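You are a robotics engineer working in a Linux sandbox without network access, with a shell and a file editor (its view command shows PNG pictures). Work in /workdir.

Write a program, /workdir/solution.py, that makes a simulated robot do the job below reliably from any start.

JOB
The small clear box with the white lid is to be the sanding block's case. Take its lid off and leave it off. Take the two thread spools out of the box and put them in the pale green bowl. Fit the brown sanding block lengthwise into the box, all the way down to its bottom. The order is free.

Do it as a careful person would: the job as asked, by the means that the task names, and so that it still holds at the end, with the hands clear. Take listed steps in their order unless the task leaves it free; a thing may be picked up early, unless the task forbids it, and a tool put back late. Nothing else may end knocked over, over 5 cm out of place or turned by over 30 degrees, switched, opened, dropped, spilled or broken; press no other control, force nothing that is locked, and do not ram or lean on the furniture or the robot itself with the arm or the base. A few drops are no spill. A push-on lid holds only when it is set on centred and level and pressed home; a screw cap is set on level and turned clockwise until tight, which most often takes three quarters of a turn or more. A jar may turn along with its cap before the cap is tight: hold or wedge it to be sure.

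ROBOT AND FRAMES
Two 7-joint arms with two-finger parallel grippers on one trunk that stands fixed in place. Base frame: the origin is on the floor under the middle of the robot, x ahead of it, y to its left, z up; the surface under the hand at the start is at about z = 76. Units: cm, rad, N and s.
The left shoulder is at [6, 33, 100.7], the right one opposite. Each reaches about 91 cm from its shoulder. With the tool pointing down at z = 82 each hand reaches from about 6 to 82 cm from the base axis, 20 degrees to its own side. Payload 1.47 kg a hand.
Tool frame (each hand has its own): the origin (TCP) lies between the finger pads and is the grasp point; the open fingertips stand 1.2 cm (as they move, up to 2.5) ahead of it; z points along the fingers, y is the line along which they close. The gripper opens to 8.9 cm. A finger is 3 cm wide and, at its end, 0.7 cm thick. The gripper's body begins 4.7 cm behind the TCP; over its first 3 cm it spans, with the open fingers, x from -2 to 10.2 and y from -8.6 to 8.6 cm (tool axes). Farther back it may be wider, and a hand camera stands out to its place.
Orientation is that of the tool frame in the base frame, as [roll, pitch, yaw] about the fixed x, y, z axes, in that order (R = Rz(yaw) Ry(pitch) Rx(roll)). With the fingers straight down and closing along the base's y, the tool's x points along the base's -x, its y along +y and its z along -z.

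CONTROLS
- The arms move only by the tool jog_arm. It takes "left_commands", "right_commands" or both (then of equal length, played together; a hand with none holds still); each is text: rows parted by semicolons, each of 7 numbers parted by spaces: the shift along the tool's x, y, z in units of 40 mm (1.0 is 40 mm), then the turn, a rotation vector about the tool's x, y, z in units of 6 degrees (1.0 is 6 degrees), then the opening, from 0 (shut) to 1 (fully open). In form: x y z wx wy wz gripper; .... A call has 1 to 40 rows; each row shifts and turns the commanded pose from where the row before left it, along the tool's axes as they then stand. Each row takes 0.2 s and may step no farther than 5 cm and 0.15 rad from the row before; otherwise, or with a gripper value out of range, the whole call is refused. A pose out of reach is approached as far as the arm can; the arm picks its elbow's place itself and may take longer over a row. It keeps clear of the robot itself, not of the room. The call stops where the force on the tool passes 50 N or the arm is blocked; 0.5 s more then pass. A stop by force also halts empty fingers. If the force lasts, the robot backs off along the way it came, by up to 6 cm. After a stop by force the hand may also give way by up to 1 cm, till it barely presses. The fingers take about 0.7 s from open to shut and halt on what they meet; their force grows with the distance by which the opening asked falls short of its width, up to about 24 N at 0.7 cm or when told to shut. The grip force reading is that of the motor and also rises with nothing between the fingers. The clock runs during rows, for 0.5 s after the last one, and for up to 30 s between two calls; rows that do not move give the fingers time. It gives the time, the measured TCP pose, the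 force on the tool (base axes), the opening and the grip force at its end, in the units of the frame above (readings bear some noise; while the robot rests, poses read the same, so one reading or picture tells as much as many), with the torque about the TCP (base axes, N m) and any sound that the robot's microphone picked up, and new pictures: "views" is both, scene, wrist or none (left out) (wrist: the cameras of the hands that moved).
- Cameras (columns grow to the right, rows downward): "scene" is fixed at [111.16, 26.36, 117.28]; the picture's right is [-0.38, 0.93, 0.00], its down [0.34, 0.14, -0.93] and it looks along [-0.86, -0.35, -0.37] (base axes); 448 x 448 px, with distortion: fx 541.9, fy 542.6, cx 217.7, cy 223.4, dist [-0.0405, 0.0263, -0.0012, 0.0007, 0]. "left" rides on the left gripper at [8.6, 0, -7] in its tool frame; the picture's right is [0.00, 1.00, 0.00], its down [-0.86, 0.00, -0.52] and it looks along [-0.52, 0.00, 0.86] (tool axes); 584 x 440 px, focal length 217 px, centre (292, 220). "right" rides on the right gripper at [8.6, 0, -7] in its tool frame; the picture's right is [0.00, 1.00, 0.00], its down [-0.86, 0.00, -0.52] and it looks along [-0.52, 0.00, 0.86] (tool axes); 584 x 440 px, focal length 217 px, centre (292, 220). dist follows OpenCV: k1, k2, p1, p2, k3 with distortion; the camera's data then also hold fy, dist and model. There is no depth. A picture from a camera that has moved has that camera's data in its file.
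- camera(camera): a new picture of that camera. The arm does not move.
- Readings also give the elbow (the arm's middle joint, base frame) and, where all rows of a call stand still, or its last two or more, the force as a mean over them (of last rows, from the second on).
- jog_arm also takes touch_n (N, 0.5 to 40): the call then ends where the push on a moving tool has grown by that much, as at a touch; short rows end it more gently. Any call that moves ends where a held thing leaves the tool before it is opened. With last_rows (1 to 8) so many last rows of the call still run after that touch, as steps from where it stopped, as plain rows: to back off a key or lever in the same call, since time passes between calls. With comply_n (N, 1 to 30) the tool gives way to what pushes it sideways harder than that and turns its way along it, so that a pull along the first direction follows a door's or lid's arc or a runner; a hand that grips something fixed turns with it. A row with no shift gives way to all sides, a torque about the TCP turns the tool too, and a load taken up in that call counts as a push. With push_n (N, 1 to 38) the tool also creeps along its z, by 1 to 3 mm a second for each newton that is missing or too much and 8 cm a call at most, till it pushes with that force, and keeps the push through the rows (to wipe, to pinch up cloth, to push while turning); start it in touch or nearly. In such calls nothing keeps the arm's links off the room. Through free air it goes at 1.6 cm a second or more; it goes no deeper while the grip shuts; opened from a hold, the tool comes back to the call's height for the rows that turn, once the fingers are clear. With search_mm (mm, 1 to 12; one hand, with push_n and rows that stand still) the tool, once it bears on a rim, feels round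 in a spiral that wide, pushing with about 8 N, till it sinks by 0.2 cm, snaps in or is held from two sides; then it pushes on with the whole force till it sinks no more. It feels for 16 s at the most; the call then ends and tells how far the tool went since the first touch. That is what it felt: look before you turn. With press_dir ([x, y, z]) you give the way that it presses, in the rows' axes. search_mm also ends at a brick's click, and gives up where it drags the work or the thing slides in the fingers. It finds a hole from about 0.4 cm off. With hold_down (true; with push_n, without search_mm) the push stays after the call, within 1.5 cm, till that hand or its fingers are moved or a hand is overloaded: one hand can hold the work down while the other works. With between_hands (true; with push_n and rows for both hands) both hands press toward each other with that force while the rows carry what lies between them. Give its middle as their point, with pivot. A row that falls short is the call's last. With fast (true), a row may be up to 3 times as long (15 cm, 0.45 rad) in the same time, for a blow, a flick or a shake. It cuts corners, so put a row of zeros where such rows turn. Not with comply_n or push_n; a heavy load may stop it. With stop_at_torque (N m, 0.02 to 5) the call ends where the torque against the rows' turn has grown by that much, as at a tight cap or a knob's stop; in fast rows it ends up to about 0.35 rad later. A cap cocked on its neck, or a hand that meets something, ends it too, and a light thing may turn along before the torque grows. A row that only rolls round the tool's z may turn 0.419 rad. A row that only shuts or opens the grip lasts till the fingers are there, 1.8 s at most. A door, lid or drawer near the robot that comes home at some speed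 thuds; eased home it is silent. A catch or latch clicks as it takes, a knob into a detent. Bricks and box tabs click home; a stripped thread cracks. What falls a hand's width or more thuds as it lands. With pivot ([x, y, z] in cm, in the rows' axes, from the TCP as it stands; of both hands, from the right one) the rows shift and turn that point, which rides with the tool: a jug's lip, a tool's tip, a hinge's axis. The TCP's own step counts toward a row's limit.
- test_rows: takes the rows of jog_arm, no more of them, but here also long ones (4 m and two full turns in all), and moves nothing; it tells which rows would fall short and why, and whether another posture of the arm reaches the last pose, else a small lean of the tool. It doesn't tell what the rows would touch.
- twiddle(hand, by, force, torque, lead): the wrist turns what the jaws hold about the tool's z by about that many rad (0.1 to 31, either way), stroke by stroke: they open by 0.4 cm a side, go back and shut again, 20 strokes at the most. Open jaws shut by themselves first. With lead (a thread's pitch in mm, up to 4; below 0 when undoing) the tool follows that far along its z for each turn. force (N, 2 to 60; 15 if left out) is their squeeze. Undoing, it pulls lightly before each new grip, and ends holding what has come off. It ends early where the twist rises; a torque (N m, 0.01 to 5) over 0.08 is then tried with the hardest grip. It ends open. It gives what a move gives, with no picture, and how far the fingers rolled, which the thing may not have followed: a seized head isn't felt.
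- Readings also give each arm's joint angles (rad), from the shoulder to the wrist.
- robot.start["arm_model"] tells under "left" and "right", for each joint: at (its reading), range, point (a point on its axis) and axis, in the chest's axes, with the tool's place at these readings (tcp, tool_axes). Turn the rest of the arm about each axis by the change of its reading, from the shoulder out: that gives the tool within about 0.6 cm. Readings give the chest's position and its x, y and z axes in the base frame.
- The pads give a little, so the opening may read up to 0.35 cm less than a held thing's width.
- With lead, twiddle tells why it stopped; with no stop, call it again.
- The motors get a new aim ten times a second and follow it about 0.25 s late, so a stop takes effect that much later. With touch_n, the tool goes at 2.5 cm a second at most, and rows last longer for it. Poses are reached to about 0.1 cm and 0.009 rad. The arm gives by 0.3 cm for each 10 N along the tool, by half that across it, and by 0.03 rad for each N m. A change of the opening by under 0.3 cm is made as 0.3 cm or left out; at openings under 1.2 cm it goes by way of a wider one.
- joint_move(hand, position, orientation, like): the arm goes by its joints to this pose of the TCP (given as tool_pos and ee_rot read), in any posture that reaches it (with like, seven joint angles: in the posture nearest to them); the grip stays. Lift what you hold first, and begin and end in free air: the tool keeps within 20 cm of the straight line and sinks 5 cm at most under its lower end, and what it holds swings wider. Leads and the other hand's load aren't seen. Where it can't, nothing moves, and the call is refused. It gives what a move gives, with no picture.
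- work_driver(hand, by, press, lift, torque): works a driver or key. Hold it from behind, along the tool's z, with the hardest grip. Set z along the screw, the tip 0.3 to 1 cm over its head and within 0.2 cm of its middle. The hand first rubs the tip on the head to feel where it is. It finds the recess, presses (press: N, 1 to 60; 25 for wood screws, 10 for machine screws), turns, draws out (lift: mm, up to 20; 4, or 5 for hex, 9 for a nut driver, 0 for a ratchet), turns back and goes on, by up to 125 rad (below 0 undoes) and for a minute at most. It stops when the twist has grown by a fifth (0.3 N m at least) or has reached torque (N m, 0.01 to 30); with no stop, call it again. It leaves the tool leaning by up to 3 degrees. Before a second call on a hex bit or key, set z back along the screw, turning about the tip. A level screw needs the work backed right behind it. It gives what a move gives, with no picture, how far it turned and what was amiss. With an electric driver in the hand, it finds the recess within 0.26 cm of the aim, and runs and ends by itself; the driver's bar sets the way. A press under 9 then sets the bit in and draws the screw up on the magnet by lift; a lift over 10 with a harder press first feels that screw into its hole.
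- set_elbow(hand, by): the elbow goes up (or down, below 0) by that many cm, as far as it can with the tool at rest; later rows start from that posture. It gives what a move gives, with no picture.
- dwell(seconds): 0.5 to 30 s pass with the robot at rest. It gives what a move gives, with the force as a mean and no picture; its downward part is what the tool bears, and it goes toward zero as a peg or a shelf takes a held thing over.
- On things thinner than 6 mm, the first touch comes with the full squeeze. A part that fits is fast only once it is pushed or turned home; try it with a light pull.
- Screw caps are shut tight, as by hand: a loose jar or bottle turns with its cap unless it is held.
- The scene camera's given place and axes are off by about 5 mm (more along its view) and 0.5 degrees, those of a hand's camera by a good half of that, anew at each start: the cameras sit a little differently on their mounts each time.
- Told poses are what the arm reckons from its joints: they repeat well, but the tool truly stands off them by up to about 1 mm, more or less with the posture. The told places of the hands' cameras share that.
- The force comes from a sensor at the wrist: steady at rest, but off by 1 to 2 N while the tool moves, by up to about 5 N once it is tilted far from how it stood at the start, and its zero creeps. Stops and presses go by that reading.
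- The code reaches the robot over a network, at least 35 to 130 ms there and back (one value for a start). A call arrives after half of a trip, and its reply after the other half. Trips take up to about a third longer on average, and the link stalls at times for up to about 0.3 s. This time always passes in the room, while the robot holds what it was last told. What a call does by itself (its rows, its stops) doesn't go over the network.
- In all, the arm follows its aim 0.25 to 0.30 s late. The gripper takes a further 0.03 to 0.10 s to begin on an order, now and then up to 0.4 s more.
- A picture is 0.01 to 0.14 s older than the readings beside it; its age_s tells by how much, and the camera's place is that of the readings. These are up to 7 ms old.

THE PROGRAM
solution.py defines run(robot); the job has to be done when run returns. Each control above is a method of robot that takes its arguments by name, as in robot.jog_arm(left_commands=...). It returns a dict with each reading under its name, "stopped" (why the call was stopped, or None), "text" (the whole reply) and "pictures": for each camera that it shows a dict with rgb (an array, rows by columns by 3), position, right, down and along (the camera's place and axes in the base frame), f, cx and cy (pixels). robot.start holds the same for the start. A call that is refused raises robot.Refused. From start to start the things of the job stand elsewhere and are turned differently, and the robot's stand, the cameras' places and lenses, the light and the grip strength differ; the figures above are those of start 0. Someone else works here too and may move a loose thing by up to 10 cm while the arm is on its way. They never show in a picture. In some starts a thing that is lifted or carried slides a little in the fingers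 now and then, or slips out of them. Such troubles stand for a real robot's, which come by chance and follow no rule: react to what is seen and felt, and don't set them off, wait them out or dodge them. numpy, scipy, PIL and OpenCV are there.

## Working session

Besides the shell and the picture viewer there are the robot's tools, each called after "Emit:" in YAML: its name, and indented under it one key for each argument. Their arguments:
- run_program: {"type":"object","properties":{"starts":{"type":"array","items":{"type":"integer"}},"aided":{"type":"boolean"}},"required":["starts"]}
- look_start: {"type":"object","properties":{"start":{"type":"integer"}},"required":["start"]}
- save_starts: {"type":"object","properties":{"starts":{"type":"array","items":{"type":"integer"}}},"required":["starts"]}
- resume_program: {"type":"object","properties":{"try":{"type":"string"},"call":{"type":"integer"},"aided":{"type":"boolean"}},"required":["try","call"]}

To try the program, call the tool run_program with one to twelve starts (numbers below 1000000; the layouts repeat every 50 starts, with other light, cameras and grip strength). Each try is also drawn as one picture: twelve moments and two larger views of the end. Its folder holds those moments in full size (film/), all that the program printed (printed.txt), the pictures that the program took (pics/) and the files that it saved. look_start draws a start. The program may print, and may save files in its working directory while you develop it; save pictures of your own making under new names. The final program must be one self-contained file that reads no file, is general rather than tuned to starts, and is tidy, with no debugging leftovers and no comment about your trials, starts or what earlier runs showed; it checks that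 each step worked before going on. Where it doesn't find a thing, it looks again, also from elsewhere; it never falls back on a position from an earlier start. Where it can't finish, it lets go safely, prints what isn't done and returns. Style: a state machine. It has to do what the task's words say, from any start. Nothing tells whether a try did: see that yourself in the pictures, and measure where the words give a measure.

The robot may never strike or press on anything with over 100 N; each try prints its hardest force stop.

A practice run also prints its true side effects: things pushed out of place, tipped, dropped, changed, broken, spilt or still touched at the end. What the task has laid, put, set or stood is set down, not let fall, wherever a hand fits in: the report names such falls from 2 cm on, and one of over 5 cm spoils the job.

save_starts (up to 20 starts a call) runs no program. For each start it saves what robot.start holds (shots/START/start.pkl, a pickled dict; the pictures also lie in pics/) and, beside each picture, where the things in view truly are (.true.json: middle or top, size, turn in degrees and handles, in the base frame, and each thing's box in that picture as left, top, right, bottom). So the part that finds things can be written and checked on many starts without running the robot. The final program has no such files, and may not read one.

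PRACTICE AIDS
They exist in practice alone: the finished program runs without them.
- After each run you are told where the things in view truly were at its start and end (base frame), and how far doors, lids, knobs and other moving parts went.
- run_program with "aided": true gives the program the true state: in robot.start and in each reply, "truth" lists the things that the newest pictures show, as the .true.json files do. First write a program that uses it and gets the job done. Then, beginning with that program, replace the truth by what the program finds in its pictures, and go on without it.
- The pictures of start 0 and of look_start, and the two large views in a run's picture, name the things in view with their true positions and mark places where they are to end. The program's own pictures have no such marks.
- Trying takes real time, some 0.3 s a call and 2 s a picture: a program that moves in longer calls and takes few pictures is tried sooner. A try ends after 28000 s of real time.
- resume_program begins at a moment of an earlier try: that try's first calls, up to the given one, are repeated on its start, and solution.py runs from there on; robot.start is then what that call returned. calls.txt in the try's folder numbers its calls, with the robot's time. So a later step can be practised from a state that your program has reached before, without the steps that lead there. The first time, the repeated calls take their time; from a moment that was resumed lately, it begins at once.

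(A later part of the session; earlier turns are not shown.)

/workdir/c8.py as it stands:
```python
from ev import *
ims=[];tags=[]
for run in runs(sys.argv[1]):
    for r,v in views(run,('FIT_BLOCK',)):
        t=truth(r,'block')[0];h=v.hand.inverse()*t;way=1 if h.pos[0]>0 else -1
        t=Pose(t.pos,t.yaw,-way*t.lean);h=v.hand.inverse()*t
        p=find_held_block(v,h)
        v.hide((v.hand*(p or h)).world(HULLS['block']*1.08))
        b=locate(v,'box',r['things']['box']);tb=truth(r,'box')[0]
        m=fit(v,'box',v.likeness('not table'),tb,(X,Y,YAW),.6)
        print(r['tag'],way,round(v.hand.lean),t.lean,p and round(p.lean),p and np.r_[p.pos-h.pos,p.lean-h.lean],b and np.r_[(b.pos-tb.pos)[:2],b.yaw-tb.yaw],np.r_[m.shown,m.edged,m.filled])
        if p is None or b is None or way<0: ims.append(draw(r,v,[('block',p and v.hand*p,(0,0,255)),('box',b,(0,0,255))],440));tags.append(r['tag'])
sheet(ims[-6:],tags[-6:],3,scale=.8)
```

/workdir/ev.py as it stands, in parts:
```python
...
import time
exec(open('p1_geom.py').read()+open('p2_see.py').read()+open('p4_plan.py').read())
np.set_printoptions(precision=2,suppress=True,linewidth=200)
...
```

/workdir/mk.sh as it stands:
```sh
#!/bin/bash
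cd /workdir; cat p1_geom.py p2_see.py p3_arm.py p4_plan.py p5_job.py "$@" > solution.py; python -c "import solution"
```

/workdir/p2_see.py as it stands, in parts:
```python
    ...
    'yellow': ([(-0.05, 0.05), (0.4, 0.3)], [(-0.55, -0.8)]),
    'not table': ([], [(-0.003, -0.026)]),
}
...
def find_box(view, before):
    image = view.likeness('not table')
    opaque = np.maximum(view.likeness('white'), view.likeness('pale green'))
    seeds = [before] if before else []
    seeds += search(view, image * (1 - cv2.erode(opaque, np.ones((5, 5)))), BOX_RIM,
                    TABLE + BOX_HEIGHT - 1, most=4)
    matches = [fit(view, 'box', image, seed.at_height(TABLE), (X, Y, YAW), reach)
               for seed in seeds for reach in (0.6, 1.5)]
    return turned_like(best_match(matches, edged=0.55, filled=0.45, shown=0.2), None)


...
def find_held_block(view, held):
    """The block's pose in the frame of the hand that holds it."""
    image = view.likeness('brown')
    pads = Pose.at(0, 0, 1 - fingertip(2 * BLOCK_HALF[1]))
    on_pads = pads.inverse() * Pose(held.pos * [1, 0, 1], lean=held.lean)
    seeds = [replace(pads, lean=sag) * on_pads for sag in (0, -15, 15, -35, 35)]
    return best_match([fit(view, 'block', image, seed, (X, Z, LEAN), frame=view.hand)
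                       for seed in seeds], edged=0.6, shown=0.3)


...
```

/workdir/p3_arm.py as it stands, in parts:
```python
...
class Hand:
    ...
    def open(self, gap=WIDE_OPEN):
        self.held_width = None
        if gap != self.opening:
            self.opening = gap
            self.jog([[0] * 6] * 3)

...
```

View /workdir/v/a.png

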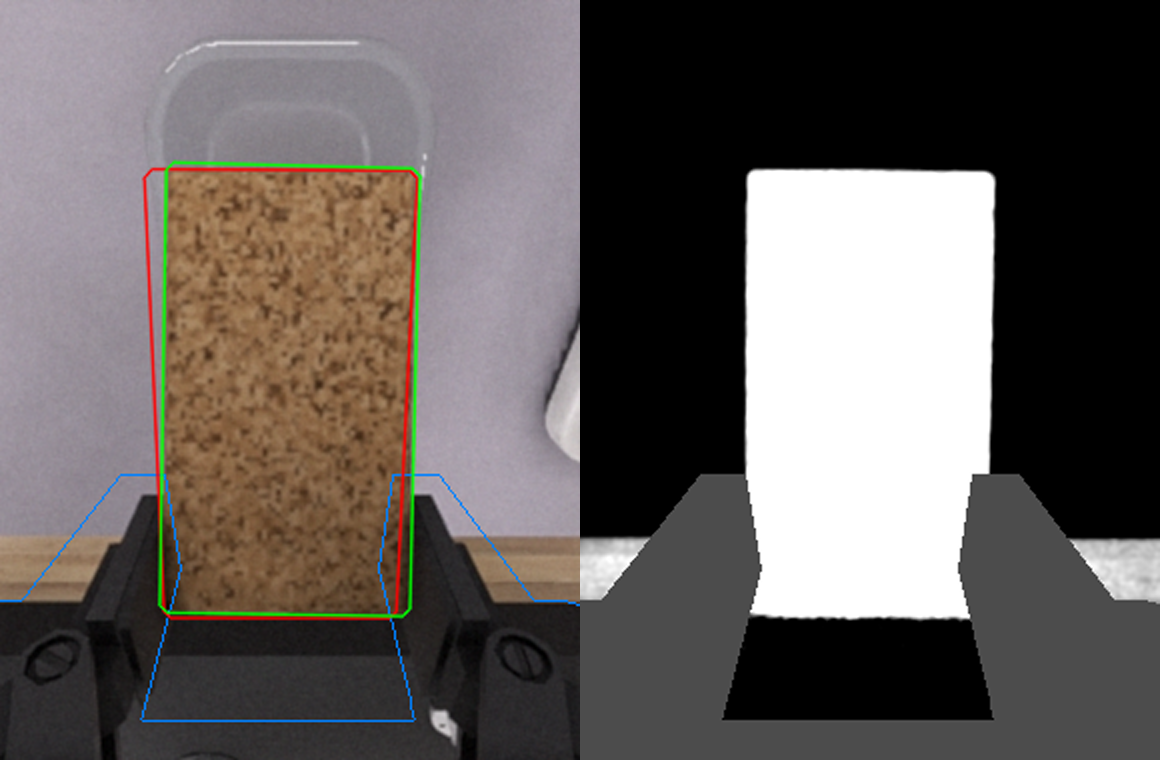

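```bash
cd /workdir && python - <<'E'
s=open('p2_see.py').read()
s=s.replace("seed, (X, Z, LEAN), frame=view.hand)","seed, (X, Y, Z, YAW, LEAN), frame=view.hand)").replace("for seed in seeds], edged=0.6, shown=0.3)","for seed in seeds], edged=0.7, shown=0.3)")
open('p2_see.py','w').write(s)
E
sed -i 's/for rp in(.*):/for rp in((-0.004,-0.03),(-.008,-0.026),(-.01,-0.03),(-.012,-.024),(-.008,-.032)):/' c9.py; python c9.py; python c8.py '016*3*,017*' | cut -c1-56
```

```text
(-0.004, -0.03) [0.67 0.7  0.83 0.59 0.66 0.86] [0.11 0.08 0.39 0.48 0.36 3.06] false [0.31 0.46 0.54 0.64]
(-0.008, -0.026) [0.7  0.73 0.87 0.61 0.71 0.92] [0.12 0.08 0.38 0.46 0.36 2.64] false [0.33 0.49 0.59 0.65]
(-0.01, -0.03) [0.66 0.74 0.88 0.48 0.57 0.82] [0.11 0.08 0.39 0.5  0.39 2.83] false [0.32 0.5  0.57 0.64]
(-0.012, -0.024) [0.68 0.75 0.89 0.58 0.69 0.93] [0.11 0.08 0.44 0.46 0.38 2.34] false [0.36 0.51 0.62 0.64]
(-0.008, -0.032) [0.64 0.72 0.86 0.49 0.56 0.81] [0.1  0.08 0.38 0.5  0.38 2.96] false [0.3  0.48 0.56 0.64]
016s13:029 1 -3 -33 -31 [ 0.05 -0.03  0.1  -0.72] [ 0.16
016s13:030 1 -3 -33 -32 [ 0.01 -0.11  0.13 -2.01] [ 0.19
016s3:024 1 -3 -33 -32 [-0.03  0.04 -0.01 -1.66] [-0.   
016s3:025 1 -3 -33 -32 [-0.04 -0.01 -0.   -2.08] [-0.01 
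016s31:025 -1 21 36 15 [-0.25  0.03 -0.18  0.5 ] [-0.06 
016s31:026 -1 21 36 15 [-0.29 -0.02 -0.16  0.34] [ 0.17 
016s37:023 1 -3 -33 -29 [-0.    0.01 -0.14  0.39] [ 0.14
016s37:024 1 -3 -33 -30 [ 0.02  0.03 -0.26  0.43] [ 0.15
017s0:023 -1 21 36 16 [-0.22 -0.06 -0.33  1.  ] [ 0.15  
017s0:024 -1 21 36 16 [-0.31 -0.03 -0.33  0.6 ] [ 0.23 -
017s10:018 1 -4 -34 -33 [ 0.08 -0.03  0.16 -2.56] [ 0.2 
017s10:019 1 -3 -33 -33 [ 0.16 -0.13  0.14 -3.28] [ 0.34
017s11:018 -1 4 34 31 [-0.29  0.07 -0.13  0.47] [-0.    
017s11:019 -1 3 33 30 [-0.32  0.05 -0.17 -0.05] [ 0.21  
017s5:018 1 -5 -35 -33 [ 0.19 -0.04  0.06 -3.07] [ 0.21 
017s5:019 1 -3 -34 -34 [ 0.14 -0.07  0.1  -3.34] [ 0.24 
017s6:018 1 -3 -33 -31 [ 0.01  0.06 -0.16 -0.53] [-0.02 
017s6:019 1 0 -30 -29 [-0.05  0.03 -0.38  0.91] [ 0.08  
017s6:020 1 -1 -31 -30 [-0.04  0.06 -0.23 -0.26] [ 0.03 
017s6:021 1 -1 -31 -29 [-0.03  0.07 -0.4   0.91] [ 0.04 
017s8:018 1 11 -34 -44 [-0.25  0.08 -0.06  1.09] [-0.2  
017s8:019 1 12 -33 -44 [-0.35  0.04 -0.24  1.43] [-0.19 
```

```bash
cd /workdir && sed -i 's/(-0.003, -0.026)/(-0.008, -0.026)/; s/edged=0.55, filled=0.45/edged=0.58, filled=0.45/' p2_see.py && ./mk.sh dev.py
```

```text
(no output)
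```

Emit:
run_program:
  starts: [12,14,15,16,17,18,19,21,22,23,25,26]
  aided: true

```text
start 12: the program ran to its end; ended at 218 s after 125 calls; force stops 0; side effects: none; picture: runs/018_start12/film.png
truly, at the start (base frame, cm): notions box middle [58.0, -10.0, 79.0], turned 0.0 degrees; thread spool middle [55.0, -10.0, 78.5], turned -90.0 degrees; bead bowl middle [54.9, 26.7, 78.6], turned 172.0 degrees; thread spool middle [61.0, -10.0, 78.5], turned -90.0 degrees; sanding block middle [65.1, 11.8, 77.5], turned -76.0 degrees; lid middle [58.0, -10.0, 81.9], turned 0.0 degrees
truly, at the end (base frame, cm): notions box middle [58.4, -10.2, 79.0], turned 1.0 degrees; thread spool middle [53.3, 26.8, 78.5], turned -178.0 degrees; bead bowl middle [54.9, 26.7, 78.6], turned 172.0 degrees; thread spool middle [56.9, 26.5, 78.5], turned -88.0 degrees; sanding block middle [58.4, -10.2, 78.6], turned 1.0 degrees; lid middle [58.0, -29.3, 77.8], turned 0.0 degrees; first clamp jaw middle [70.4, 49.1, 76.5], turned to -0.0 degrees (shut 0.0, open 34.0); spring clamp middle [71.0, 47.8, 76.5], turned 10.0 degrees; spring clamp middle [71.2, 42.9, 76.5], turned -12.0 degrees; second clamp jaw middle [71.1, 44.3, 76.5], turned to -0.0 degrees (shut 0.0, open 34.0); third clamp jaw middle [69.8, 38.4, 76.5], turned to -0.0 degrees (shut 0.0, open 34.0); spring clamp middle [70.6, 37.3, 76.5], turned 22.0 degrees
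truly, parts that move: first clamp jaw turns from 0 (shut) to 34 (open) degrees: -0 at the start, -0 to -0 on the way, -0 at the end; second clamp jaw turns from 0 (shut) to 34 (open) degrees: -0 at the start, -0 to -0 on the way, -0 at the end; third clamp jaw turns from 0 (shut) to 34 (open) degrees: -0 at the start, -0 to -0 on the way, -0 at the end; fourth clamp jaw turns from 0 (shut) to 34 (open) degrees: -0 at the start, -0 to -0 on the way, -0 at the end; fifth clamp jaw turns from 0 (shut) to 34 (open) degrees: -0 at the start, -0 to -0 on the way, -0 at the end; glue stick slides from 0 (shut) to 60 (open) mm: 0 at the start, 0 to 0 on the way, 0 at the end; glue gun switch slides from 0 (shut) to 6 (open) mm: -0 at the start, -0 to -0 on the way, -0 at the end
! see n11 PICK_SPOOL yellow: None | ([55.1, -10.1, 78.5], -90.0, 0)
! see n22 FIT_BLOCK box: None | ([58.1, -10.1, 79.0], 0.0, 0)
! see n24 FIT_BLOCK box: None | ([58.1, -10.1, 79.0], 0.0, 0)
Done: the lid off the box; both spools in the bowl; the block down in the box
looks 29 cpu 7 press [0.4, 1.11, 0.4]

start 14: the program ran to its end; ended at 236 s after 123 calls; force stops 0; side effects: none; picture: runs/018_start14/film.png
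truly, at the start (base frame, cm): notions box middle [63.0, -10.0, 79.0], turned 0.0 degrees; thread spool middle [60.0, -10.0, 78.5], turned -90.0 degrees; bead bowl middle [60.1, 33.6, 78.6], turned 65.0 degrees; thread spool middle [66.0, -10.0, 78.5], turned -90.0 degrees; sanding block middle [67.3, 12.3, 77.5], turned 171.0 degrees; lid middle [63.0, -10.0, 81.9], turned 0.0 degrees; spring clamp middle [74.3, 25.5, 76.5], turned -75.0 degrees
truly, at the end (base frame, cm): notions box middle [63.6, -10.1, 79.0], turned 1.0 degrees; thread spool middle [58.6, 33.4, 78.5], turned -179.0 degrees; bead bowl middle [60.1, 33.6, 78.6], turned 65.0 degrees; thread spool middle [61.9, 33.7, 78.5], turned -88.0 degrees; sanding block middle [63.7, -10.1, 78.6], turned -179.0 degrees; lid middle [63.9, -29.7, 77.8], turned 0.0 degrees
truly, parts that move: first clamp jaw turns from 0 (shut) to 34 (open) degrees: -0 at the start, -0 to -0 on the way, -0 at the end; third clamp jaw turns from 0 (shut) to 34 (open) degrees: -0 at the start, -0 to -0 on the way, -0 at the end; second clamp jaw turns from 0 (shut) to 34 (open) degrees: -0 at the start, -0 to -0 on the way, -0 at the end; fourth clamp jaw turns from 0 (shut) to 34 (open) degrees: -0 at the start, -0 to -0 on the way, -0 at the end; fifth clamp jaw turns from 0 (shut) to 34 (open) degrees: -0 at the start, -0 to -0 on the way, -0 at the end; glue stick slides from 0 (shut) to 60 (open) mm: 0 at the start, 0 to 0 on the way, 0 at the end; glue gun switch slides from 0 (shut) to 6 (open) mm: -0 at the start, -0 to -0 on the way, -0 at the end
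Done: the lid off the box; both spools in the bowl; the block down in the box
looks 27 cpu 6 press [0.54, 1.26, 0.52]

start 15: the program ran to its end; ended at 245 s after 142 calls; force stops 0; side effects: none; picture: runs/018_start15/film.png
truly, at the start (base frame, cm): notions box middle [58.0, -15.0, 79.0], turned 0.0 degrees; thread spool middle [55.0, -15.0, 78.5], turned -90.0 degrees; bead bowl middle [51.2, 24.9, 78.6], turned 46.0 degrees; thread spool middle [61.0, -15.0, 78.5], turned -90.0 degrees; sanding block middle [46.6, 1.0, 77.5], turned -116.0 degrees; lid middle [58.0, -15.0, 81.9], turned 0.0 degrees; spring clamp middle [69.3, 20.5, 76.5], turned -75.0 degrees; fifth clamp jaw middle [70.5, 21.1, 76.5], turned to -0.0 degrees (shut 0.0, open 34.0); spring clamp middle [71.3, 27.0, 76.5], turned -24.0 degrees; fourth clamp jaw middle [71.5, 28.3, 76.5], turned to -0.0 degrees (shut 0.0, open 34.0); spring clamp middle [70.6, 32.3, 76.5], turned 22.0 degrees; third clamp jaw middle [69.8, 33.4, 76.5], turned to -0.0 degrees (shut 0.0, open 34.0); spring clamp middle [71.2, 37.9, 76.5], turned -12.0 degrees; second clamp jaw middle [71.2, 39.3, 76.5], turned to -0.0 degrees (shut 0.0, open 34.0)
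truly, at the end (base frame, cm): notions box middle [58.4, -14.8, 79.0], turned 1.0 degrees; thread spool middle [49.8, 25.0, 78.5], turned -102.0 degrees; bead bowl middle [51.3, 24.9, 78.6], turned 46.0 degrees; thread spool middle [53.2, 24.7, 78.5], turned -100.0 degrees; sanding block middle [58.5, -14.8, 78.6], turned -179.0 degrees; lid middle [57.7, -33.8, 77.8], turned 0.0 degrees; third clamp jaw middle [69.8, 33.4, 76.5], turned to -0.0 degrees (shut 0.0, open 34.0); spring clamp middle [70.6, 32.3, 76.5], turned 22.0 degrees
truly, parts that move: fifth clamp jaw turns from 0 (shut) to 34 (open) degrees: -0 at the start, -0 to -0 on the way, -0 at the end; fourth clamp jaw turns from 0 (shut) to 34 (open) degrees: -0 at the start, -0 to -0 on the way, -0 at the end; third clamp jaw turns from 0 (shut) to 34 (open) degrees: -0 at the start, -0 to -0 on the way, -0 at the end; second clamp jaw turns from 0 (shut) to 34 (open) degrees: -0 at the start, -0 to -0 on the way, -0 at the end; first clamp jaw turns from 0 (shut) to 34 (open) degrees: -0 at the start, -0 to -0 on the way, -0 at the end; glue stick slides from 0 (shut) to 60 (open) mm: 0 at the start, 0 to 0 on the way, 0 at the end
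! see n9 CHECK_SPOOLS yellow: 28.0 3.2 78.5 y0 l0 s0 | ([55.0, -15.0, 78.5], -90.0, 0)
! see n10 PICK_SPOOL yellow: None | ([55.0, -15.0, 78.5], -90.0, 0)
! see n11 PICK_SPOOL yellow: None | ([55.0, -15.0, 78.5], -90.0, 0)
! see n12 PICK_SPOOL yellow: None | ([55.0, -15.0, 78.5], -90.0, 0)
! see n13 PICK_SPOOL yellow: None | ([55.0, -15.0, 78.5], -90.0, 0)
PICK_SPOOL: the yellow spool is not where it was
   n14 95s
! see n29 FIT_BLOCK box: None | ([58.0, -15.0, 79.0], 0.0, 0)
! see n31 FIT_BLOCK box: None | ([58.0, -15.0, 79.0], 0.0, 0)
Done: the lid off the box; both spools in the bowl; the block down in the box
looks 36 cpu 8 press [0.56, 1.25, 0.53]

start 16: the program ran to its end; ended at 244 s after 127 calls; force stops 0; side effects: none; picture: runs/018_start16/film.png
truly, at the start (base frame, cm): notions box middle [53.0, -15.0, 79.0], turned 0.0 degrees; thread spool middle [50.0, -15.0, 78.5], turned -90.0 degrees; bead bowl middle [43.9, 9.2, 78.6], turned 110.0 degrees; thread spool middle [56.0, -15.0, 78.5], turned -90.0 degrees; sanding block middle [61.2, -3.3, 77.5], turned 91.0 degrees; lid middle [53.0, -15.0, 81.9], turned 0.0 degrees; spring clamp middle [64.3, 20.5, 76.5], turned -75.0 degrees; glue stick middle [72.3, -34.9, 77.4], slid to 0.0 (shut 0.0, open 6.0); fifth clamp jaw middle [65.5, 21.2, 76.5], turned to -0.0 degrees (shut 0.0, open 34.0); spring clamp middle [66.3, 27.0, 76.5], turned -24.0 degrees; fourth clamp jaw middle [66.5, 28.3, 76.5], turned to -0.0 degrees (shut 0.0, open 34.0); spring clamp middle [65.6, 32.3, 76.5], turned 22.0 degrees; third clamp jaw middle [64.8, 33.4, 76.5], turned to -0.0 degrees (shut 0.0, open 34.0); glue gun middle [83.6, -38.2, 77.4], turned 6.0 degrees; glue gun trigger middle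 [81.6, -37.7, 77.4], turned to -0.0 degrees (shut 0.0, open 17.0); spring clamp middle [66.2, 37.9, 76.5], turned -12.0 degrees
truly, at the end (base frame, cm): notions box middle [53.5, -15.4, 79.0], turned 0.0 degrees; thread spool middle [42.7, 10.0, 78.5], turned -131.0 degrees; bead bowl middle [43.9, 9.2, 78.6], turned 110.0 degrees; thread spool middle [45.5, 8.2, 78.5], turned -28.0 degrees; sanding block middle [53.6, -15.4, 78.6], turned -180.0 degrees; lid middle [53.9, -33.5, 77.8], turned -1.0 degrees; sponge middle [66.0, -72.5, 77.6]; glue stick middle [72.3, -34.9, 77.4], slid to 0.0 (shut 0.0, open 6.0)
truly, parts that move: glue stick slides from 0 (shut) to 60 (open) mm: 0 at the start, 0 to 0 on the way, 0 at the end; fifth clamp jaw turns from 0 (shut) to 34 (open) degrees: -0 at the start, -0 to -0 on the way, -0 at the end; fourth clamp jaw turns from 0 (shut) to 34 (open) degrees: -0 at the start, -0 to -0 on the way, -0 at the end; third clamp jaw turns from 0 (shut) to 34 (open) degrees: -0 at the start, -0 to -0 on the way, -0 at the end; glue gun trigger turns from 0 (shut) to 17 (open) degrees: -0 at the start, -0 to -0 on the way, -0 at the end; first clamp jaw turns from 0 (shut) to 34 (open) degrees: -0 at the start, -0 to -0 on the way, -0 at the end; second clamp jaw turns from 0 (shut) to 34 (open) degrees: -0 at the start, -0 to -0 on the way, -0 at the end
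moved 5.6 see n14 PICK_SPOOL green: 50.8 -16.4 78.5 y0 l0 s0 | ([50.9, -16.5, 78.5], -86.0, 0)
Done: the lid off the box; both spools in the bowl; the block down in the box
looks 28 cpu 7 press [0.68, 1.4, 0.65]

start 17: the program ran to its end; ended at 259 s after 153 calls; force stops 0; side effects: none; picture: runs/018_start17/film.png
truly, at the start (base frame, cm): notions box middle [58.0, -5.0, 79.0], turned 0.0 degrees; thread spool middle [55.0, -5.0, 78.5], turned -90.0 degrees; bead bowl middle [46.8, 32.1, 78.6], turned -104.0 degrees; thread spool middle [61.0, -5.0, 78.5], turned -90.0 degrees; sanding block middle [65.5, 19.8, 77.5], turned -107.0 degrees; lid middle [58.0, -5.0, 81.9], turned 0.0 degrees; spring clamp middle [69.3, 30.5, 76.5], turned -75.0 degrees; fifth clamp jaw middle [70.5, 31.1, 76.5], turned to -0.0 degrees (shut 0.0, open 34.0); spring clamp middle [71.3, 37.0, 76.5], turned -24.0 degrees; fourth clamp jaw middle [71.5, 38.3, 76.5], turned to -0.0 degrees (shut 0.0, open 34.0); spring clamp middle [70.6, 42.3, 76.5], turned 22.0 degrees; third clamp jaw middle [69.8, 43.4, 76.5], turned to -0.0 degrees (shut 0.0, open 34.0); spring clamp middle [71.2, 47.9, 76.5], turned -12.0 degrees; second clamp jaw middle [71.2, 49.3, 76.5], turned to -0.0 degrees (shut 0.0, open 34.0); glue stick middle [77.3, -24.9, 77.4], slid to 0.0 (shut 0.0, open 6.0); spring clamp middle [71.0, 52.8, 76.5], turned 10.0 degrees
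truly, at the end (base frame, cm): notions box middle [58.7, -5.2, 79.0], turned 0.0 degrees; thread spool middle [45.4, 32.1, 78.5], turned -91.0 degrees; bead bowl middle [46.8, 32.1, 78.6], turned -104.0 degrees; thread spool middle [48.7, 32.0, 78.5], turned -102.0 degrees; sanding block middle [58.8, -5.2, 78.6], turned 180.0 degrees; third clamp jaw middle [69.8, 43.4, 76.5], turned to -0.0 degrees (shut 0.0, open 34.0); first clamp jaw middle [70.4, 54.1, 76.5], turned to -0.0 degrees (shut 0.0, open 34.0); spring clamp middle [71.0, 52.8, 76.5], turned 10.0 degrees; spring clamp middle [71.2, 47.9, 76.5], turned -12.0 degrees; lid middle [57.9, -23.3, 77.8], turned -1.0 degrees; second clamp jaw middle [71.2, 49.3, 76.5], turned to -0.0 degrees (shut 0.0, open 34.0); spring clamp middle [70.6, 42.3, 76.5], turned 22.0 degrees; spring clamp middle [71.3, 37.0, 76.5], turned -24.0 degrees; fourth clamp jaw middle [71.5, 38.3, 76.5], turned to -0.0 degrees (shut 0.0, open 34.0); spring clamp middle [69.3, 30.5, 76.5], turned -75.0 degrees
truly, parts that move: fifth clamp jaw turns from 0 (shut) to 34 (open) degrees: -0 at the start, -0 to -0 on the way, -0 at the end; fourth clamp jaw turns from 0 (shut) to 34 (open) degrees: -0 at the start, -0 to -0 on the way, -0 at the end; third clamp jaw turns from 0 (shut) to 34 (open) degrees: -0 at the start, -0 to -0 on the way, -0 at the end; second clamp jaw turns from 0 (shut) to 34 (open) degrees: -0 at the start, -0 to -0 on the way, -0 at the end; glue stick slides from 0 (shut) to 60 (open) mm: 0 at the start, 0 to 0 on the way, 0 at the end; first clamp jaw turns from 0 (shut) to 34 (open) degrees: -0 at the start, -0 to -0 on the way, -0 at the end
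! see n9 CHECK_SPOOLS yellow: 28.0 11.0 78.5 y0 l0 s0 | ([55.0, -5.0, 78.5], -90.0, 0)
! see n10 PICK_SPOOL yellow: None | ([55.0, -5.0, 78.5], -90.0, 0)
! see n11 PICK_SPOOL yellow: None | ([55.0, -5.0, 78.5], -90.0, 0)
! see n12 PICK_SPOOL yellow: None | ([55.0, -5.0, 78.5], -90.0, 0)
! see n13 PICK_SPOOL yellow: None | ([55.0, -5.0, 78.5], -90.0, 0)
PICK_SPOOL: the yellow spool is not where it was
   n14 97s
! see n16 CHECK_SPOOLS yellow: 28.0 11.2 78.5 y0 l0 s0 | ([55.0, -5.0, 78.5], -90.0, 0)
! see n17 PICK_SPOOL yellow: None | ([55.0, -5.0, 78.5], -90.0, 0)
! see n18 PICK_SPOOL yellow: None | ([55.0, -5.0, 78.5], -90.0, 0)
! see n19 PICK_SPOOL yellow: None | ([55.0, -5.0, 78.5], -90.0, 0)
! see n20 PICK_SPOOL yellow: None | ([55.0, -5.0, 78.5], -90.0, 0)
PICK_SPOOL: the yellow spool is not where it was
   n21 114s
Done: the lid off the box; both spools in the bowl; the block down in the box
looks 41 cpu 9 press [0.58, 1.31, 0.58]

start 18: the program ran to its end; ended at 233 s after 123 calls; force stops 0; side effects: none; picture: runs/018_start18/film.png
truly, at the start (base frame, cm): notions box middle [53.0, -15.0, 79.0], turned 0.0 degrees; thread spool middle [50.0, -15.0, 78.5], turned -90.0 degrees; bead bowl middle [46.1, 18.9, 78.6], turned 158.0 degrees; thread spool middle [56.0, -15.0, 78.5], turned -90.0 degrees; sanding block middle [65.7, 9.1, 77.5], turned -168.0 degrees; lid middle [53.0, -15.0, 81.9], turned 0.0 degrees; spring clamp middle [64.3, 20.5, 76.5], turned -75.0 degrees; fifth clamp jaw middle [65.5, 21.2, 76.5], turned to -0.0 degrees (shut 0.0, open 34.0); spring clamp middle [66.3, 27.0, 76.5], turned -24.0 degrees; fourth clamp jaw middle [66.5, 28.3, 76.5], turned to -0.0 degrees (shut 0.0, open 34.0); spring clamp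 middle [65.6, 32.3, 76.5], turned 22.0 degrees; third clamp jaw middle [64.8, 33.4, 76.5], turned to -0.0 degrees (shut 0.0, open 34.0); spring clamp middle [66.2, 37.9, 76.5], turned -12.0 degrees; glue stick middle [72.3, -34.9, 77.4], slid to 0.0 (shut 0.0, open 6.0); second clamp jaw middle [66.2, 39.3, 76.5], turned to -0.0 degrees (shut 0.0, open 34.0); spring clamp middle [66.0, 42.8, 76.5], turned 10.0 degrees
truly, at the end (base frame, cm): notions box middle [53.4, -15.3, 79.0], turned -1.0 degrees; thread spool middle [44.9, 19.4, 78.5], turned -109.0 degrees; bead bowl middle [46.1, 18.9, 78.6], turned 159.0 degrees; thread spool middle [48.1, 18.7, 78.5], turned -97.0 degrees; sanding block middle [53.5, -15.3, 78.6], turned 179.0 degrees; lid middle [54.0, -33.8, 77.8], turned -1.0 degrees; third clamp jaw middle [64.8, 33.4, 76.5], turned to -0.0 degrees (shut 0.0, open 34.0); spring clamp middle [65.6, 32.3, 76.5], turned 22.0 degrees; sponge middle [66.0, -72.5, 77.6]; fourth clamp jaw middle [66.5, 28.3, 76.5], turned to -0.0 degrees (shut 0.0, open 34.0); spring clamp middle [66.3, 27.0, 76.5], turned -24.0 degrees; glue stick middle [72.3, -34.9, 77.4], slid to 0.0 (shut 0.0, open 6.0)
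truly, parts that move: fifth clamp jaw turns from 0 (shut) to 34 (open) degrees: -0 at the start, -0 to -0 on the way, -0 at the end; fourth clamp jaw turns from 0 (shut) to 34 (open) degrees: -0 at the start, -0 to -0 on the way, -0 at the end; third clamp jaw turns from 0 (shut) to 34 (open) degrees: -0 at the start, -0 to -0 on the way, -0 at the end; glue stick slides from 0 (shut) to 60 (open) mm: 0 at the start, 0 to 0 on the way, 0 at the end; second clamp jaw turns from 0 (shut) to 34 (open) degrees: -0 at the start, -0 to -0 on the way, -0 at the end; first clamp jaw turns from 0 (shut) to 34 (open) degrees: -0 at the start, -0 to -0 on the way, -0 at the end
! see n11 PICK_SPOOL yellow: 50.5 -15.7 77.6 y86 l90 s0 | ([50.0, -15.0, 78.5], -90.0, 0)
Done: the lid off the box; both spools in the bowl; the block down in the box
looks 27 cpu 6 press [0.49, 1.2, 0.47]

start 19: the program ran to its end; ended at 219 s after 121 calls; force stops 0; side effects: none; picture: runs/018_start19/film.png
truly, at the start (base frame, cm): notions box middle [53.0, -10.0, 79.0], turned 0.0 degrees; thread spool middle [50.0, -10.0, 78.5], turned -90.0 degrees; bead bowl middle [41.8, 23.1, 78.6], turned -18.0 degrees; thread spool middle [56.0, -10.0, 78.5], turned -90.0 degrees; sanding block middle [61.0, 3.4, 77.5], turned -119.0 degrees; lid middle [53.0, -10.0, 81.9], turned 0.0 degrees; glue stick middle [72.3, -29.9, 77.4], slid to 0.0 (shut 0.0, open 6.0)
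truly, at the end (base frame, cm): notions box middle [53.5, -10.4, 79.0], turned 1.0 degrees; thread spool middle [40.6, 23.5, 78.5], turned -106.0 degrees; bead bowl middle [41.8, 23.1, 78.6], turned -18.0 degrees; thread spool middle [43.7, 22.6, 78.5], turned -106.0 degrees; sanding block middle [53.4, -10.4, 78.6], turned -179.0 degrees; lid middle [54.1, -29.7, 77.8], turned -1.0 degrees; first clamp jaw middle [65.4, 49.1, 76.5], turned to -0.0 degrees (shut 0.0, open 34.0); spring clamp middle [66.0, 47.8, 76.5], turned 10.0 degrees; second clamp jaw middle [66.2, 44.3, 76.5], turned to -0.0 degrees (shut 0.0, open 34.0); spring clamp middle [66.2, 42.9, 76.5], turned -12.0 degrees; third clamp jaw middle [64.8, 38.4, 76.5], turned to -0.0 degrees (shut 0.0, open 34.0); spring clamp middle [65.6, 37.3, 76.5], turned 22.0 degrees; fourth clamp jaw middle [66.5, 33.3, 76.5], turned to -0.0 degrees (shut 0.0, open 34.0); spring clamp middle [66.3, 32.0, 76.5], turned -24.0 degrees; spring clamp middle [64.3, 25.5, 76.5], turned -75.0 degrees; fifth clamp jaw middle [65.5, 26.2, 76.5], turned to -0.0 degrees (shut 0.0, open 34.0)
truly, parts that move: glue stick slides from 0 (shut) to 60 (open) mm: 0 at the start, 0 to 0 on the way, 0 at the end; first clamp jaw turns from 0 (shut) to 34 (open) degrees: -0 at the start, -0 to -0 on the way, -0 at the end; second clamp jaw turns from 0 (shut) to 34 (open) degrees: -0 at the start, -0 to -0 on the way, -0 at the end; third clamp jaw turns from 0 (shut) to 34 (open) degrees: -0 at the start, -0 to -0 on the way, -0 at the end; fourth clamp jaw turns from 0 (shut) to 34 (open) degrees: -0 at the start, -0 to -0 on the way, -0 at the end; fifth clamp jaw turns from 0 (shut) to 34 (open) degrees: -0 at the start, -0 to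 -0 on the way, -0 at the end
Done: the lid off the box; both spools in the bowl; the block down in the box
looks 27 cpu 6 press [0.48, 1.16, 0.44]

start 21: the program ran to its end; ended at 222 s after 121 calls; force stops 0; side effects: none; picture: runs/018_start21/film.png
truly, at the start (base frame, cm): notions box middle [58.0, -10.0, 79.0], turned 0.0 degrees; thread spool middle [55.0, -10.0, 78.5], turned -90.0 degrees; bead bowl middle [52.4, 23.1, 78.6], turned -57.0 degrees; thread spool middle [61.0, -10.0, 78.5], turned -90.0 degrees; sanding block middle [73.0, 6.5, 77.5], turned -93.0 degrees; lid middle [58.0, -10.0, 81.9], turned 0.0 degrees; glue stick middle [77.3, -29.9, 77.4], slid to 0.0 (shut 0.0, open 6.0); spring clamp middle [69.3, 25.5, 76.5], turned -75.0 degrees; fifth clamp jaw middle [70.5, 26.1, 76.5], turned to -0.0 degrees (shut 0.0, open 34.0); spring clamp middle [71.3, 32.0, 76.5], turned -24.0 degrees; fourth clamp jaw middle [71.5, 33.3, 76.5], turned to -0.0 degrees (shut 0.0, open 34.0)
truly, at the end (base frame, cm): notions box middle [58.5, -10.3, 79.0], turned 0.0 degrees; thread spool middle [51.0, 23.4, 78.5], turned -103.0 degrees; bead bowl middle [52.4, 23.1, 78.6], turned -57.0 degrees; thread spool middle [54.3, 22.7, 78.5], turned -102.0 degrees; sanding block middle [58.5, -10.3, 78.6], turned 0.0 degrees; lid middle [57.8, -29.9, 77.8], turned -1.0 degrees; sponge middle [71.0, -67.5, 77.6]
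truly, parts that move: glue stick slides from 0 (shut) to 60 (open) mm: 0 at the start, 0 to 0 on the way, 0 at the end; fifth clamp jaw turns from 0 (shut) to 34 (open) degrees: -0 at the start, -0 to -0 on the way, -0 at the end; fourth clamp jaw turns from 0 (shut) to 34 (open) degrees: -0 at the start, -0 to -0 on the way, -0 at the end; first clamp jaw turns from 0 (shut) to 34 (open) degrees: -0 at the start, -0 to -0 on the way, -0 at the end; second clamp jaw turns from 0 (shut) to 34 (open) degrees: -0 at the start, -0 to -0 on the way, -0 at the end; third clamp jaw turns from 0 (shut) to 34 (open) degrees: -0 at the start, -0 to -0 on the way, -0 at the end; glue gun trigger turns from 0 (shut) to 17 (open) degrees: -0 at the start, -0 to -0 on the way, -0 at the end
Done: the lid off the box; both spools in the bowl; the block down in the box
looks 27 cpu 6 press [0.52, 1.23, 0.5]

start 22: the program ran to its end; ended at 232 s after 132 calls; force stops 0; side effects: none; picture: runs/018_start22/film.png
truly, at the start (base frame, cm): notions box middle [58.0, -15.0, 79.0], turned 0.0 degrees; thread spool middle [55.0, -15.0, 78.5], turned -90.0 degrees; bead bowl middle [54.1, -1.2, 78.6], turned 177.0 degrees; thread spool middle [61.0, -15.0, 78.5], turned -90.0 degrees; sanding block middle [66.1, 11.8, 77.5], turned -168.0 degrees; lid middle [58.0, -15.0, 81.9], turned 0.0 degrees
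truly, at the end (base frame, cm): notions box middle [58.6, -15.1, 79.0], turned 1.0 degrees; thread spool middle [52.9, -2.1, 78.5], turned -145.0 degrees; bead bowl middle [54.1, -1.2, 78.6], turned 177.0 degrees; thread spool middle [55.7, -0.3, 78.5], turned -138.0 degrees; sanding block middle [58.7, -15.1, 78.6], turned -179.0 degrees; lid middle [58.0, -33.6, 77.8], turned -1.0 degrees; first clamp jaw middle [70.4, 44.1, 76.5], turned to -0.0 degrees (shut 0.0, open 34.0); spring clamp middle [71.0, 42.8, 76.5], turned 10.0 degrees; second clamp jaw middle [71.2, 39.3, 76.5], turned to -0.0 degrees (shut 0.0, open 34.0); spring clamp middle [71.2, 37.9, 76.5], turned -12.0 degrees; third clamp jaw middle [69.8, 33.4, 76.5], turned to -0.0 degrees (shut 0.0, open 34.0); spring clamp middle [70.6, 32.3, 76.5], turned 22.0 degrees
truly, parts that move: first clamp jaw turns from 0 (shut) to 34 (open) degrees: -0 at the start, -0 to -0 on the way, -0 at the end; second clamp jaw turns from 0 (shut) to 34 (open) degrees: -0 at the start, -0 to -0 on the way, -0 at the end; third clamp jaw turns from 0 (shut) to 34 (open) degrees: -0 at the start, -0 to -0 on the way, -0 at the end; fourth clamp jaw turns from 0 (shut) to 34 (open) degrees: -0 at the start, -0 to -0 on the way, -0 at the end; fifth clamp jaw turns from 0 (shut) to 34 (open) degrees: -0 at the start, -0 to -0 on the way, -0 at the end; glue stick slides from 0 (shut) to 60 (open) mm: 0 at the start, 0 to 0 on the way, 0 at the end; glue gun trigger turns from 0 (shut) to 17 (open) degrees: -0 at the start, -0 to -0 on the way, -0 at the end
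! see n11 PICK_SPOOL yellow: None | ([55.1, -15.2, 78.5], -89.0, 0)
! see n14 PICK_SPOOL green: None | ([58.1, -15.5, 78.5], -89.0, 0)
moved 3.0 see n15 PICK_SPOOL green: 58.1 -15.6 78.5 y0 l0 s0 | ([58.1, -15.5, 78.5], -89.0, 0)
! see n24 FIT_BLOCK box: None | ([58.1, -15.2, 79.0], 1.0, 0)
! see n26 FIT_BLOCK box: None | ([58.1, -15.2, 79.0], 1.0, 0)
Done: the lid off the box; both spools in the bowl; the block down in the box
looks 31 cpu 7 press [0.52, 1.22, 0.5]

start 23: the program ran to its end; ended at 231 s after 126 calls; force stops 0; side effects: none; picture: runs/018_start23/film.png
truly, at the start (base frame, cm): notions box middle [63.0, -10.0, 79.0], turned 0.0 degrees; thread spool middle [60.0, -10.0, 78.5], turned -90.0 degrees; bead bowl middle [52.2, 5.1, 78.6], turned -157.0 degrees; thread spool middle [66.0, -10.0, 78.5], turned -90.0 degrees; sanding block middle [76.8, 2.0, 77.5], turned -95.0 degrees; lid middle [63.0, -10.0, 81.9], turned 0.0 degrees; spring clamp middle [74.3, 25.5, 76.5], turned -75.0 degrees; fifth clamp jaw middle [75.5, 26.1, 76.5], turned to -0.0 degrees (shut 0.0, open 34.0)
truly, at the end (base frame, cm): notions box middle [63.2, -9.9, 79.0], turned 1.0 degrees; thread spool middle [51.0, 4.0, 78.5], turned -140.0 degrees; bead bowl middle [52.2, 5.1, 78.6], turned -157.0 degrees; thread spool middle [53.6, 6.3, 78.5], turned -50.0 degrees; sanding block middle [63.3, -9.9, 78.6], turned -179.0 degrees; lid middle [64.0, -29.7, 77.8], turned 0.0 degrees; first clamp jaw middle [75.4, 49.1, 76.5], turned to -0.0 degrees (shut 0.0, open 34.0)
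truly, parts that move: fifth clamp jaw turns from 0 (shut) to 34 (open) degrees: -0 at the start, -0 to -0 on the way, -0 at the end; first clamp jaw turns from 0 (shut) to 34 (open) degrees: -0 at the start, -0 to -0 on the way, -0 at the end; third clamp jaw turns from 0 (shut) to 34 (open) degrees: -0 at the start, -0 to -0 on the way, -0 at the end; fourth clamp jaw turns from 0 (shut) to 34 (open) degrees: -0 at the start, -0 to -0 on the way, -0 at the end; second clamp jaw turns from 0 (shut) to 34 (open) degrees: -0 at the start, -0 to -0 on the way, -0 at the end; glue stick slides from 0 (shut) to 60 (open) mm: 0 at the start, 0 to 0 on the way, 0 at the end; glue gun switch slides from 0 (shut) to 6 (open) mm: -0 at the start, -0 to -0 on the way, -0 at the end; glue gun trigger turns from 0 (shut) to 17 (open) degrees: -0 at the start, -0 to -0 on the way, -0 at the end
! see n11 PICK_SPOOL yellow: None | ([60.0, -10.0, 78.5], -90.0, 0)
! see n22 FIT_BLOCK box: None | ([62.9, -10.1, 79.0], 0.0, 0)
Done: the lid off the box; both spools in the bowl; the block down in the box
looks 29 cpu 6 press [0.49, 1.28, 0.52]

start 25: the program ran to its end; ended at 268 s after 163 calls; force stops 0; side effects: none; picture: runs/018_start25/film.png
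truly, at the start (base frame, cm): notions box middle [58.0, -15.0, 79.0], turned 0.0 degrees; thread spool middle [55.0, -15.0, 78.5], turned -90.0 degrees; bead bowl middle [47.3, 26.4, 78.6], turned -10.0 degrees; thread spool middle [61.0, -15.0, 78.5], turned -90.0 degrees; sanding block middle [65.9, 11.2, 77.5], turned 12.0 degrees; lid middle [58.0, -15.0, 81.9], turned 0.0 degrees; glue stick middle [77.3, -34.9, 77.4], slid to 0.0 (shut 0.0, open 6.0)
truly, at the end (base frame, cm): notions box middle [58.5, -14.9, 79.0], turned 1.0 degrees; thread spool middle [45.9, 26.6, 78.5], turned -90.0 degrees; bead bowl middle [47.3, 26.4, 78.6], turned -10.0 degrees; thread spool middle [49.2, 26.3, 78.5], turned -95.0 degrees; sanding block middle [58.6, -14.9, 78.6], turned 1.0 degrees; lid middle [58.0, -33.6, 77.8], turned -1.0 degrees; first clamp jaw middle [70.4, 44.1, 76.5], turned to -0.0 degrees (shut 0.0, open 34.0); spring clamp middle [71.0, 42.8, 76.5], turned 10.0 degrees; second clamp jaw middle [71.2, 39.3, 76.5], turned to -0.0 degrees (shut 0.0, open 34.0); spring clamp middle [71.2, 37.9, 76.5], turned -12.0 degrees; third clamp jaw middle [69.8, 33.4, 76.5], turned to -0.0 degrees (shut 0.0, open 34.0); spring clamp middle [70.6, 32.3, 76.5], turned 22.0 degrees
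truly, parts that move: glue stick slides from 0 (shut) to 60 (open) mm: 0 at the start, 0 to 0 on the way, 0 at the end; first clamp jaw turns from 0 (shut) to 34 (open) degrees: -0 at the start, -0 to -0 on the way, -0 at the end; second clamp jaw turns from 0 (shut) to 34 (open) degrees: -0 at the start, -0 to -0 on the way, -0 at the end; third clamp jaw turns from 0 (shut) to 34 (open) degrees: -0 at the start, -0 to -0 on the way, -0 at the end; fourth clamp jaw turns from 0 (shut) to 34 (open) degrees: -0 at the start, -0 to -0 on the way, -0 at the end; fifth clamp jaw turns from 0 (shut) to 34 (open) degrees: -0 at the start, -0 to -0 on the way, -0 at the end
! see n9 CHECK_SPOOLS yellow: 28.0 5.8 78.5 y0 l0 s0 | ([55.1, -15.1, 78.5], -90.0, 0)
! see n10 PICK_SPOOL yellow: None | ([55.1, -15.1, 78.5], -90.0, 0)
! see n11 PICK_SPOOL yellow: None | ([55.1, -15.1, 78.5], -90.0, 0)
! see n12 PICK_SPOOL yellow: None | ([55.1, -15.1, 78.5], -90.0, 0)
! see n13 PICK_SPOOL yellow: None | ([55.1, -15.1, 78.5], -90.0, 0)
PICK_SPOOL: the yellow spool is not where it was
   n14 95s
! see n16 CHECK_SPOOLS yellow: 28.0 6.2 78.5 y0 l0 s0 | ([55.1, -15.1, 78.5], -90.0, 0)
! see n17 PICK_SPOOL yellow: None | ([55.1, -15.1, 78.5], -90.0, 0)
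! see n18 PICK_SPOOL yellow: None | ([55.1, -15.1, 78.5], -90.0, 0)
! see n19 PICK_SPOOL yellow: None | ([55.1, -15.1, 78.5], -90.0, 0)
! see n20 PICK_SPOOL yellow: None | ([55.1, -15.1, 78.5], -90.0, 0)
PICK_SPOOL: the yellow spool is not where it was
   n21 113s
moved 5.2 see n34 PICK_BLOCK block: 60.8 12.5 77.5 y10 l-0 s0 | ([60.8, 12.7, 77.5], 11.0, 0)
Done: the lid off the box; both spools in the bowl; the block down in the box
looks 43 cpu 9 press [0.42, 1.13, 0.39]

start 26: the program ran to its end; ended at 231 s after 125 calls; force stops 0; side effects: none; picture: runs/018_start26/film.png
truly, at the start (base frame, cm): notions box middle [53.0, -10.0, 79.0], turned 0.0 degrees; thread spool middle [50.0, -10.0, 78.5], turned -90.0 degrees; bead bowl middle [51.2, 29.4, 78.6], turned -23.0 degrees; thread spool middle [56.0, -10.0, 78.5], turned -90.0 degrees; sanding block middle [61.9, 12.4, 77.5], turned 134.0 degrees; lid middle [53.0, -10.0, 81.9], turned 0.0 degrees; spring clamp middle [64.3, 25.5, 76.5], turned -75.0 degrees; fifth clamp jaw middle [65.5, 26.2, 76.5], turned to -0.0 degrees (shut 0.0, open 34.0); spring clamp middle [66.3, 32.0, 76.5], turned -24.0 degrees; fourth clamp jaw middle [66.5, 33.3, 76.5], turned to -0.0 degrees (shut 0.0, open 34.0); glue stick middle [72.3, -29.9, 77.4], slid to 0.0 (shut 0.0, open 6.0); spring clamp middle [65.6, 37.3, 76.5], turned 22.0 degrees; third clamp jaw middle [64.8, 38.4, 76.5], turned to -0.0 degrees (shut 0.0, open 34.0)
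truly, at the end (base frame, cm): notions box middle [53.3, -10.1, 79.0], turned 0.0 degrees; thread spool middle [49.8, 29.6, 78.5], turned 176.0 degrees; bead bowl middle [51.2, 29.4, 78.6], turned -23.0 degrees; thread spool middle [53.1, 29.3, 78.5], turned 176.0 degrees; sanding block middle [53.4, -10.1, 78.6], turned 180.0 degrees; lid middle [53.7, -29.8, 77.8], turned 0.0 degrees; third clamp jaw middle [64.8, 38.4, 76.5], turned to -0.0 degrees (shut 0.0, open 34.0); spring clamp middle [65.6, 37.3, 76.5], turned 22.0 degrees; sponge middle [66.0, -67.5, 77.6]; fourth clamp jaw middle [66.5, 33.3, 76.5], turned to -0.0 degrees (shut 0.0, open 34.0); spring clamp middle [66.3, 32.0, 76.5], turned -24.0 degrees; spring clamp middle [64.3, 25.5, 76.5], turned -75.0 degrees; fifth clamp jaw middle [65.5, 26.2, 76.5], turned to -0.0 degrees (shut 0.0, open 34.0)
truly, parts that move: fifth clamp jaw turns from 0 (shut) to 34 (open) degrees: -0 at the start, -0 to -0 on the way, -0 at the end; fourth clamp jaw turns from 0 (shut) to 34 (open) degrees: -0 at the start, -0 to -0 on the way, -0 at the end; glue stick slides from 0 (shut) to 60 (open) mm: 0 at the start, 0 to 0 on the way, 0 at the end; third clamp jaw turns from 0 (shut) to 34 (open) degrees: -0 at the start, -0 to -0 on the way, -0 at the end; first clamp jaw turns from 0 (shut) to 34 (open) degrees: -0 at the start, -0 to -0 on the way, -0 at the end; second clamp jaw turns from 0 (shut) to 34 (open) degrees: -0 at the start, -0 to -0 on the way, -0 at the end; glue gun switch slides from 0 (shut) to 6 (open) mm: -0 at the start, -0 to -0 on the way, -0 at the end
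! see n11 PICK_SPOOL yellow: None | ([50.0, -10.0, 78.5], -90.0, 0)
! see n22 FIT_BLOCK box: None | ([53.0, -10.0, 79.0], 0.0, 0)
! see n24 FIT_BLOCK box: None | ([53.0, -10.0, 79.0], 0.0, 0)
Done: the lid off the box; both spools in the bowl; the block down in the box
looks 29 cpu 6 press [0.55, 1.26, 0.52]
```

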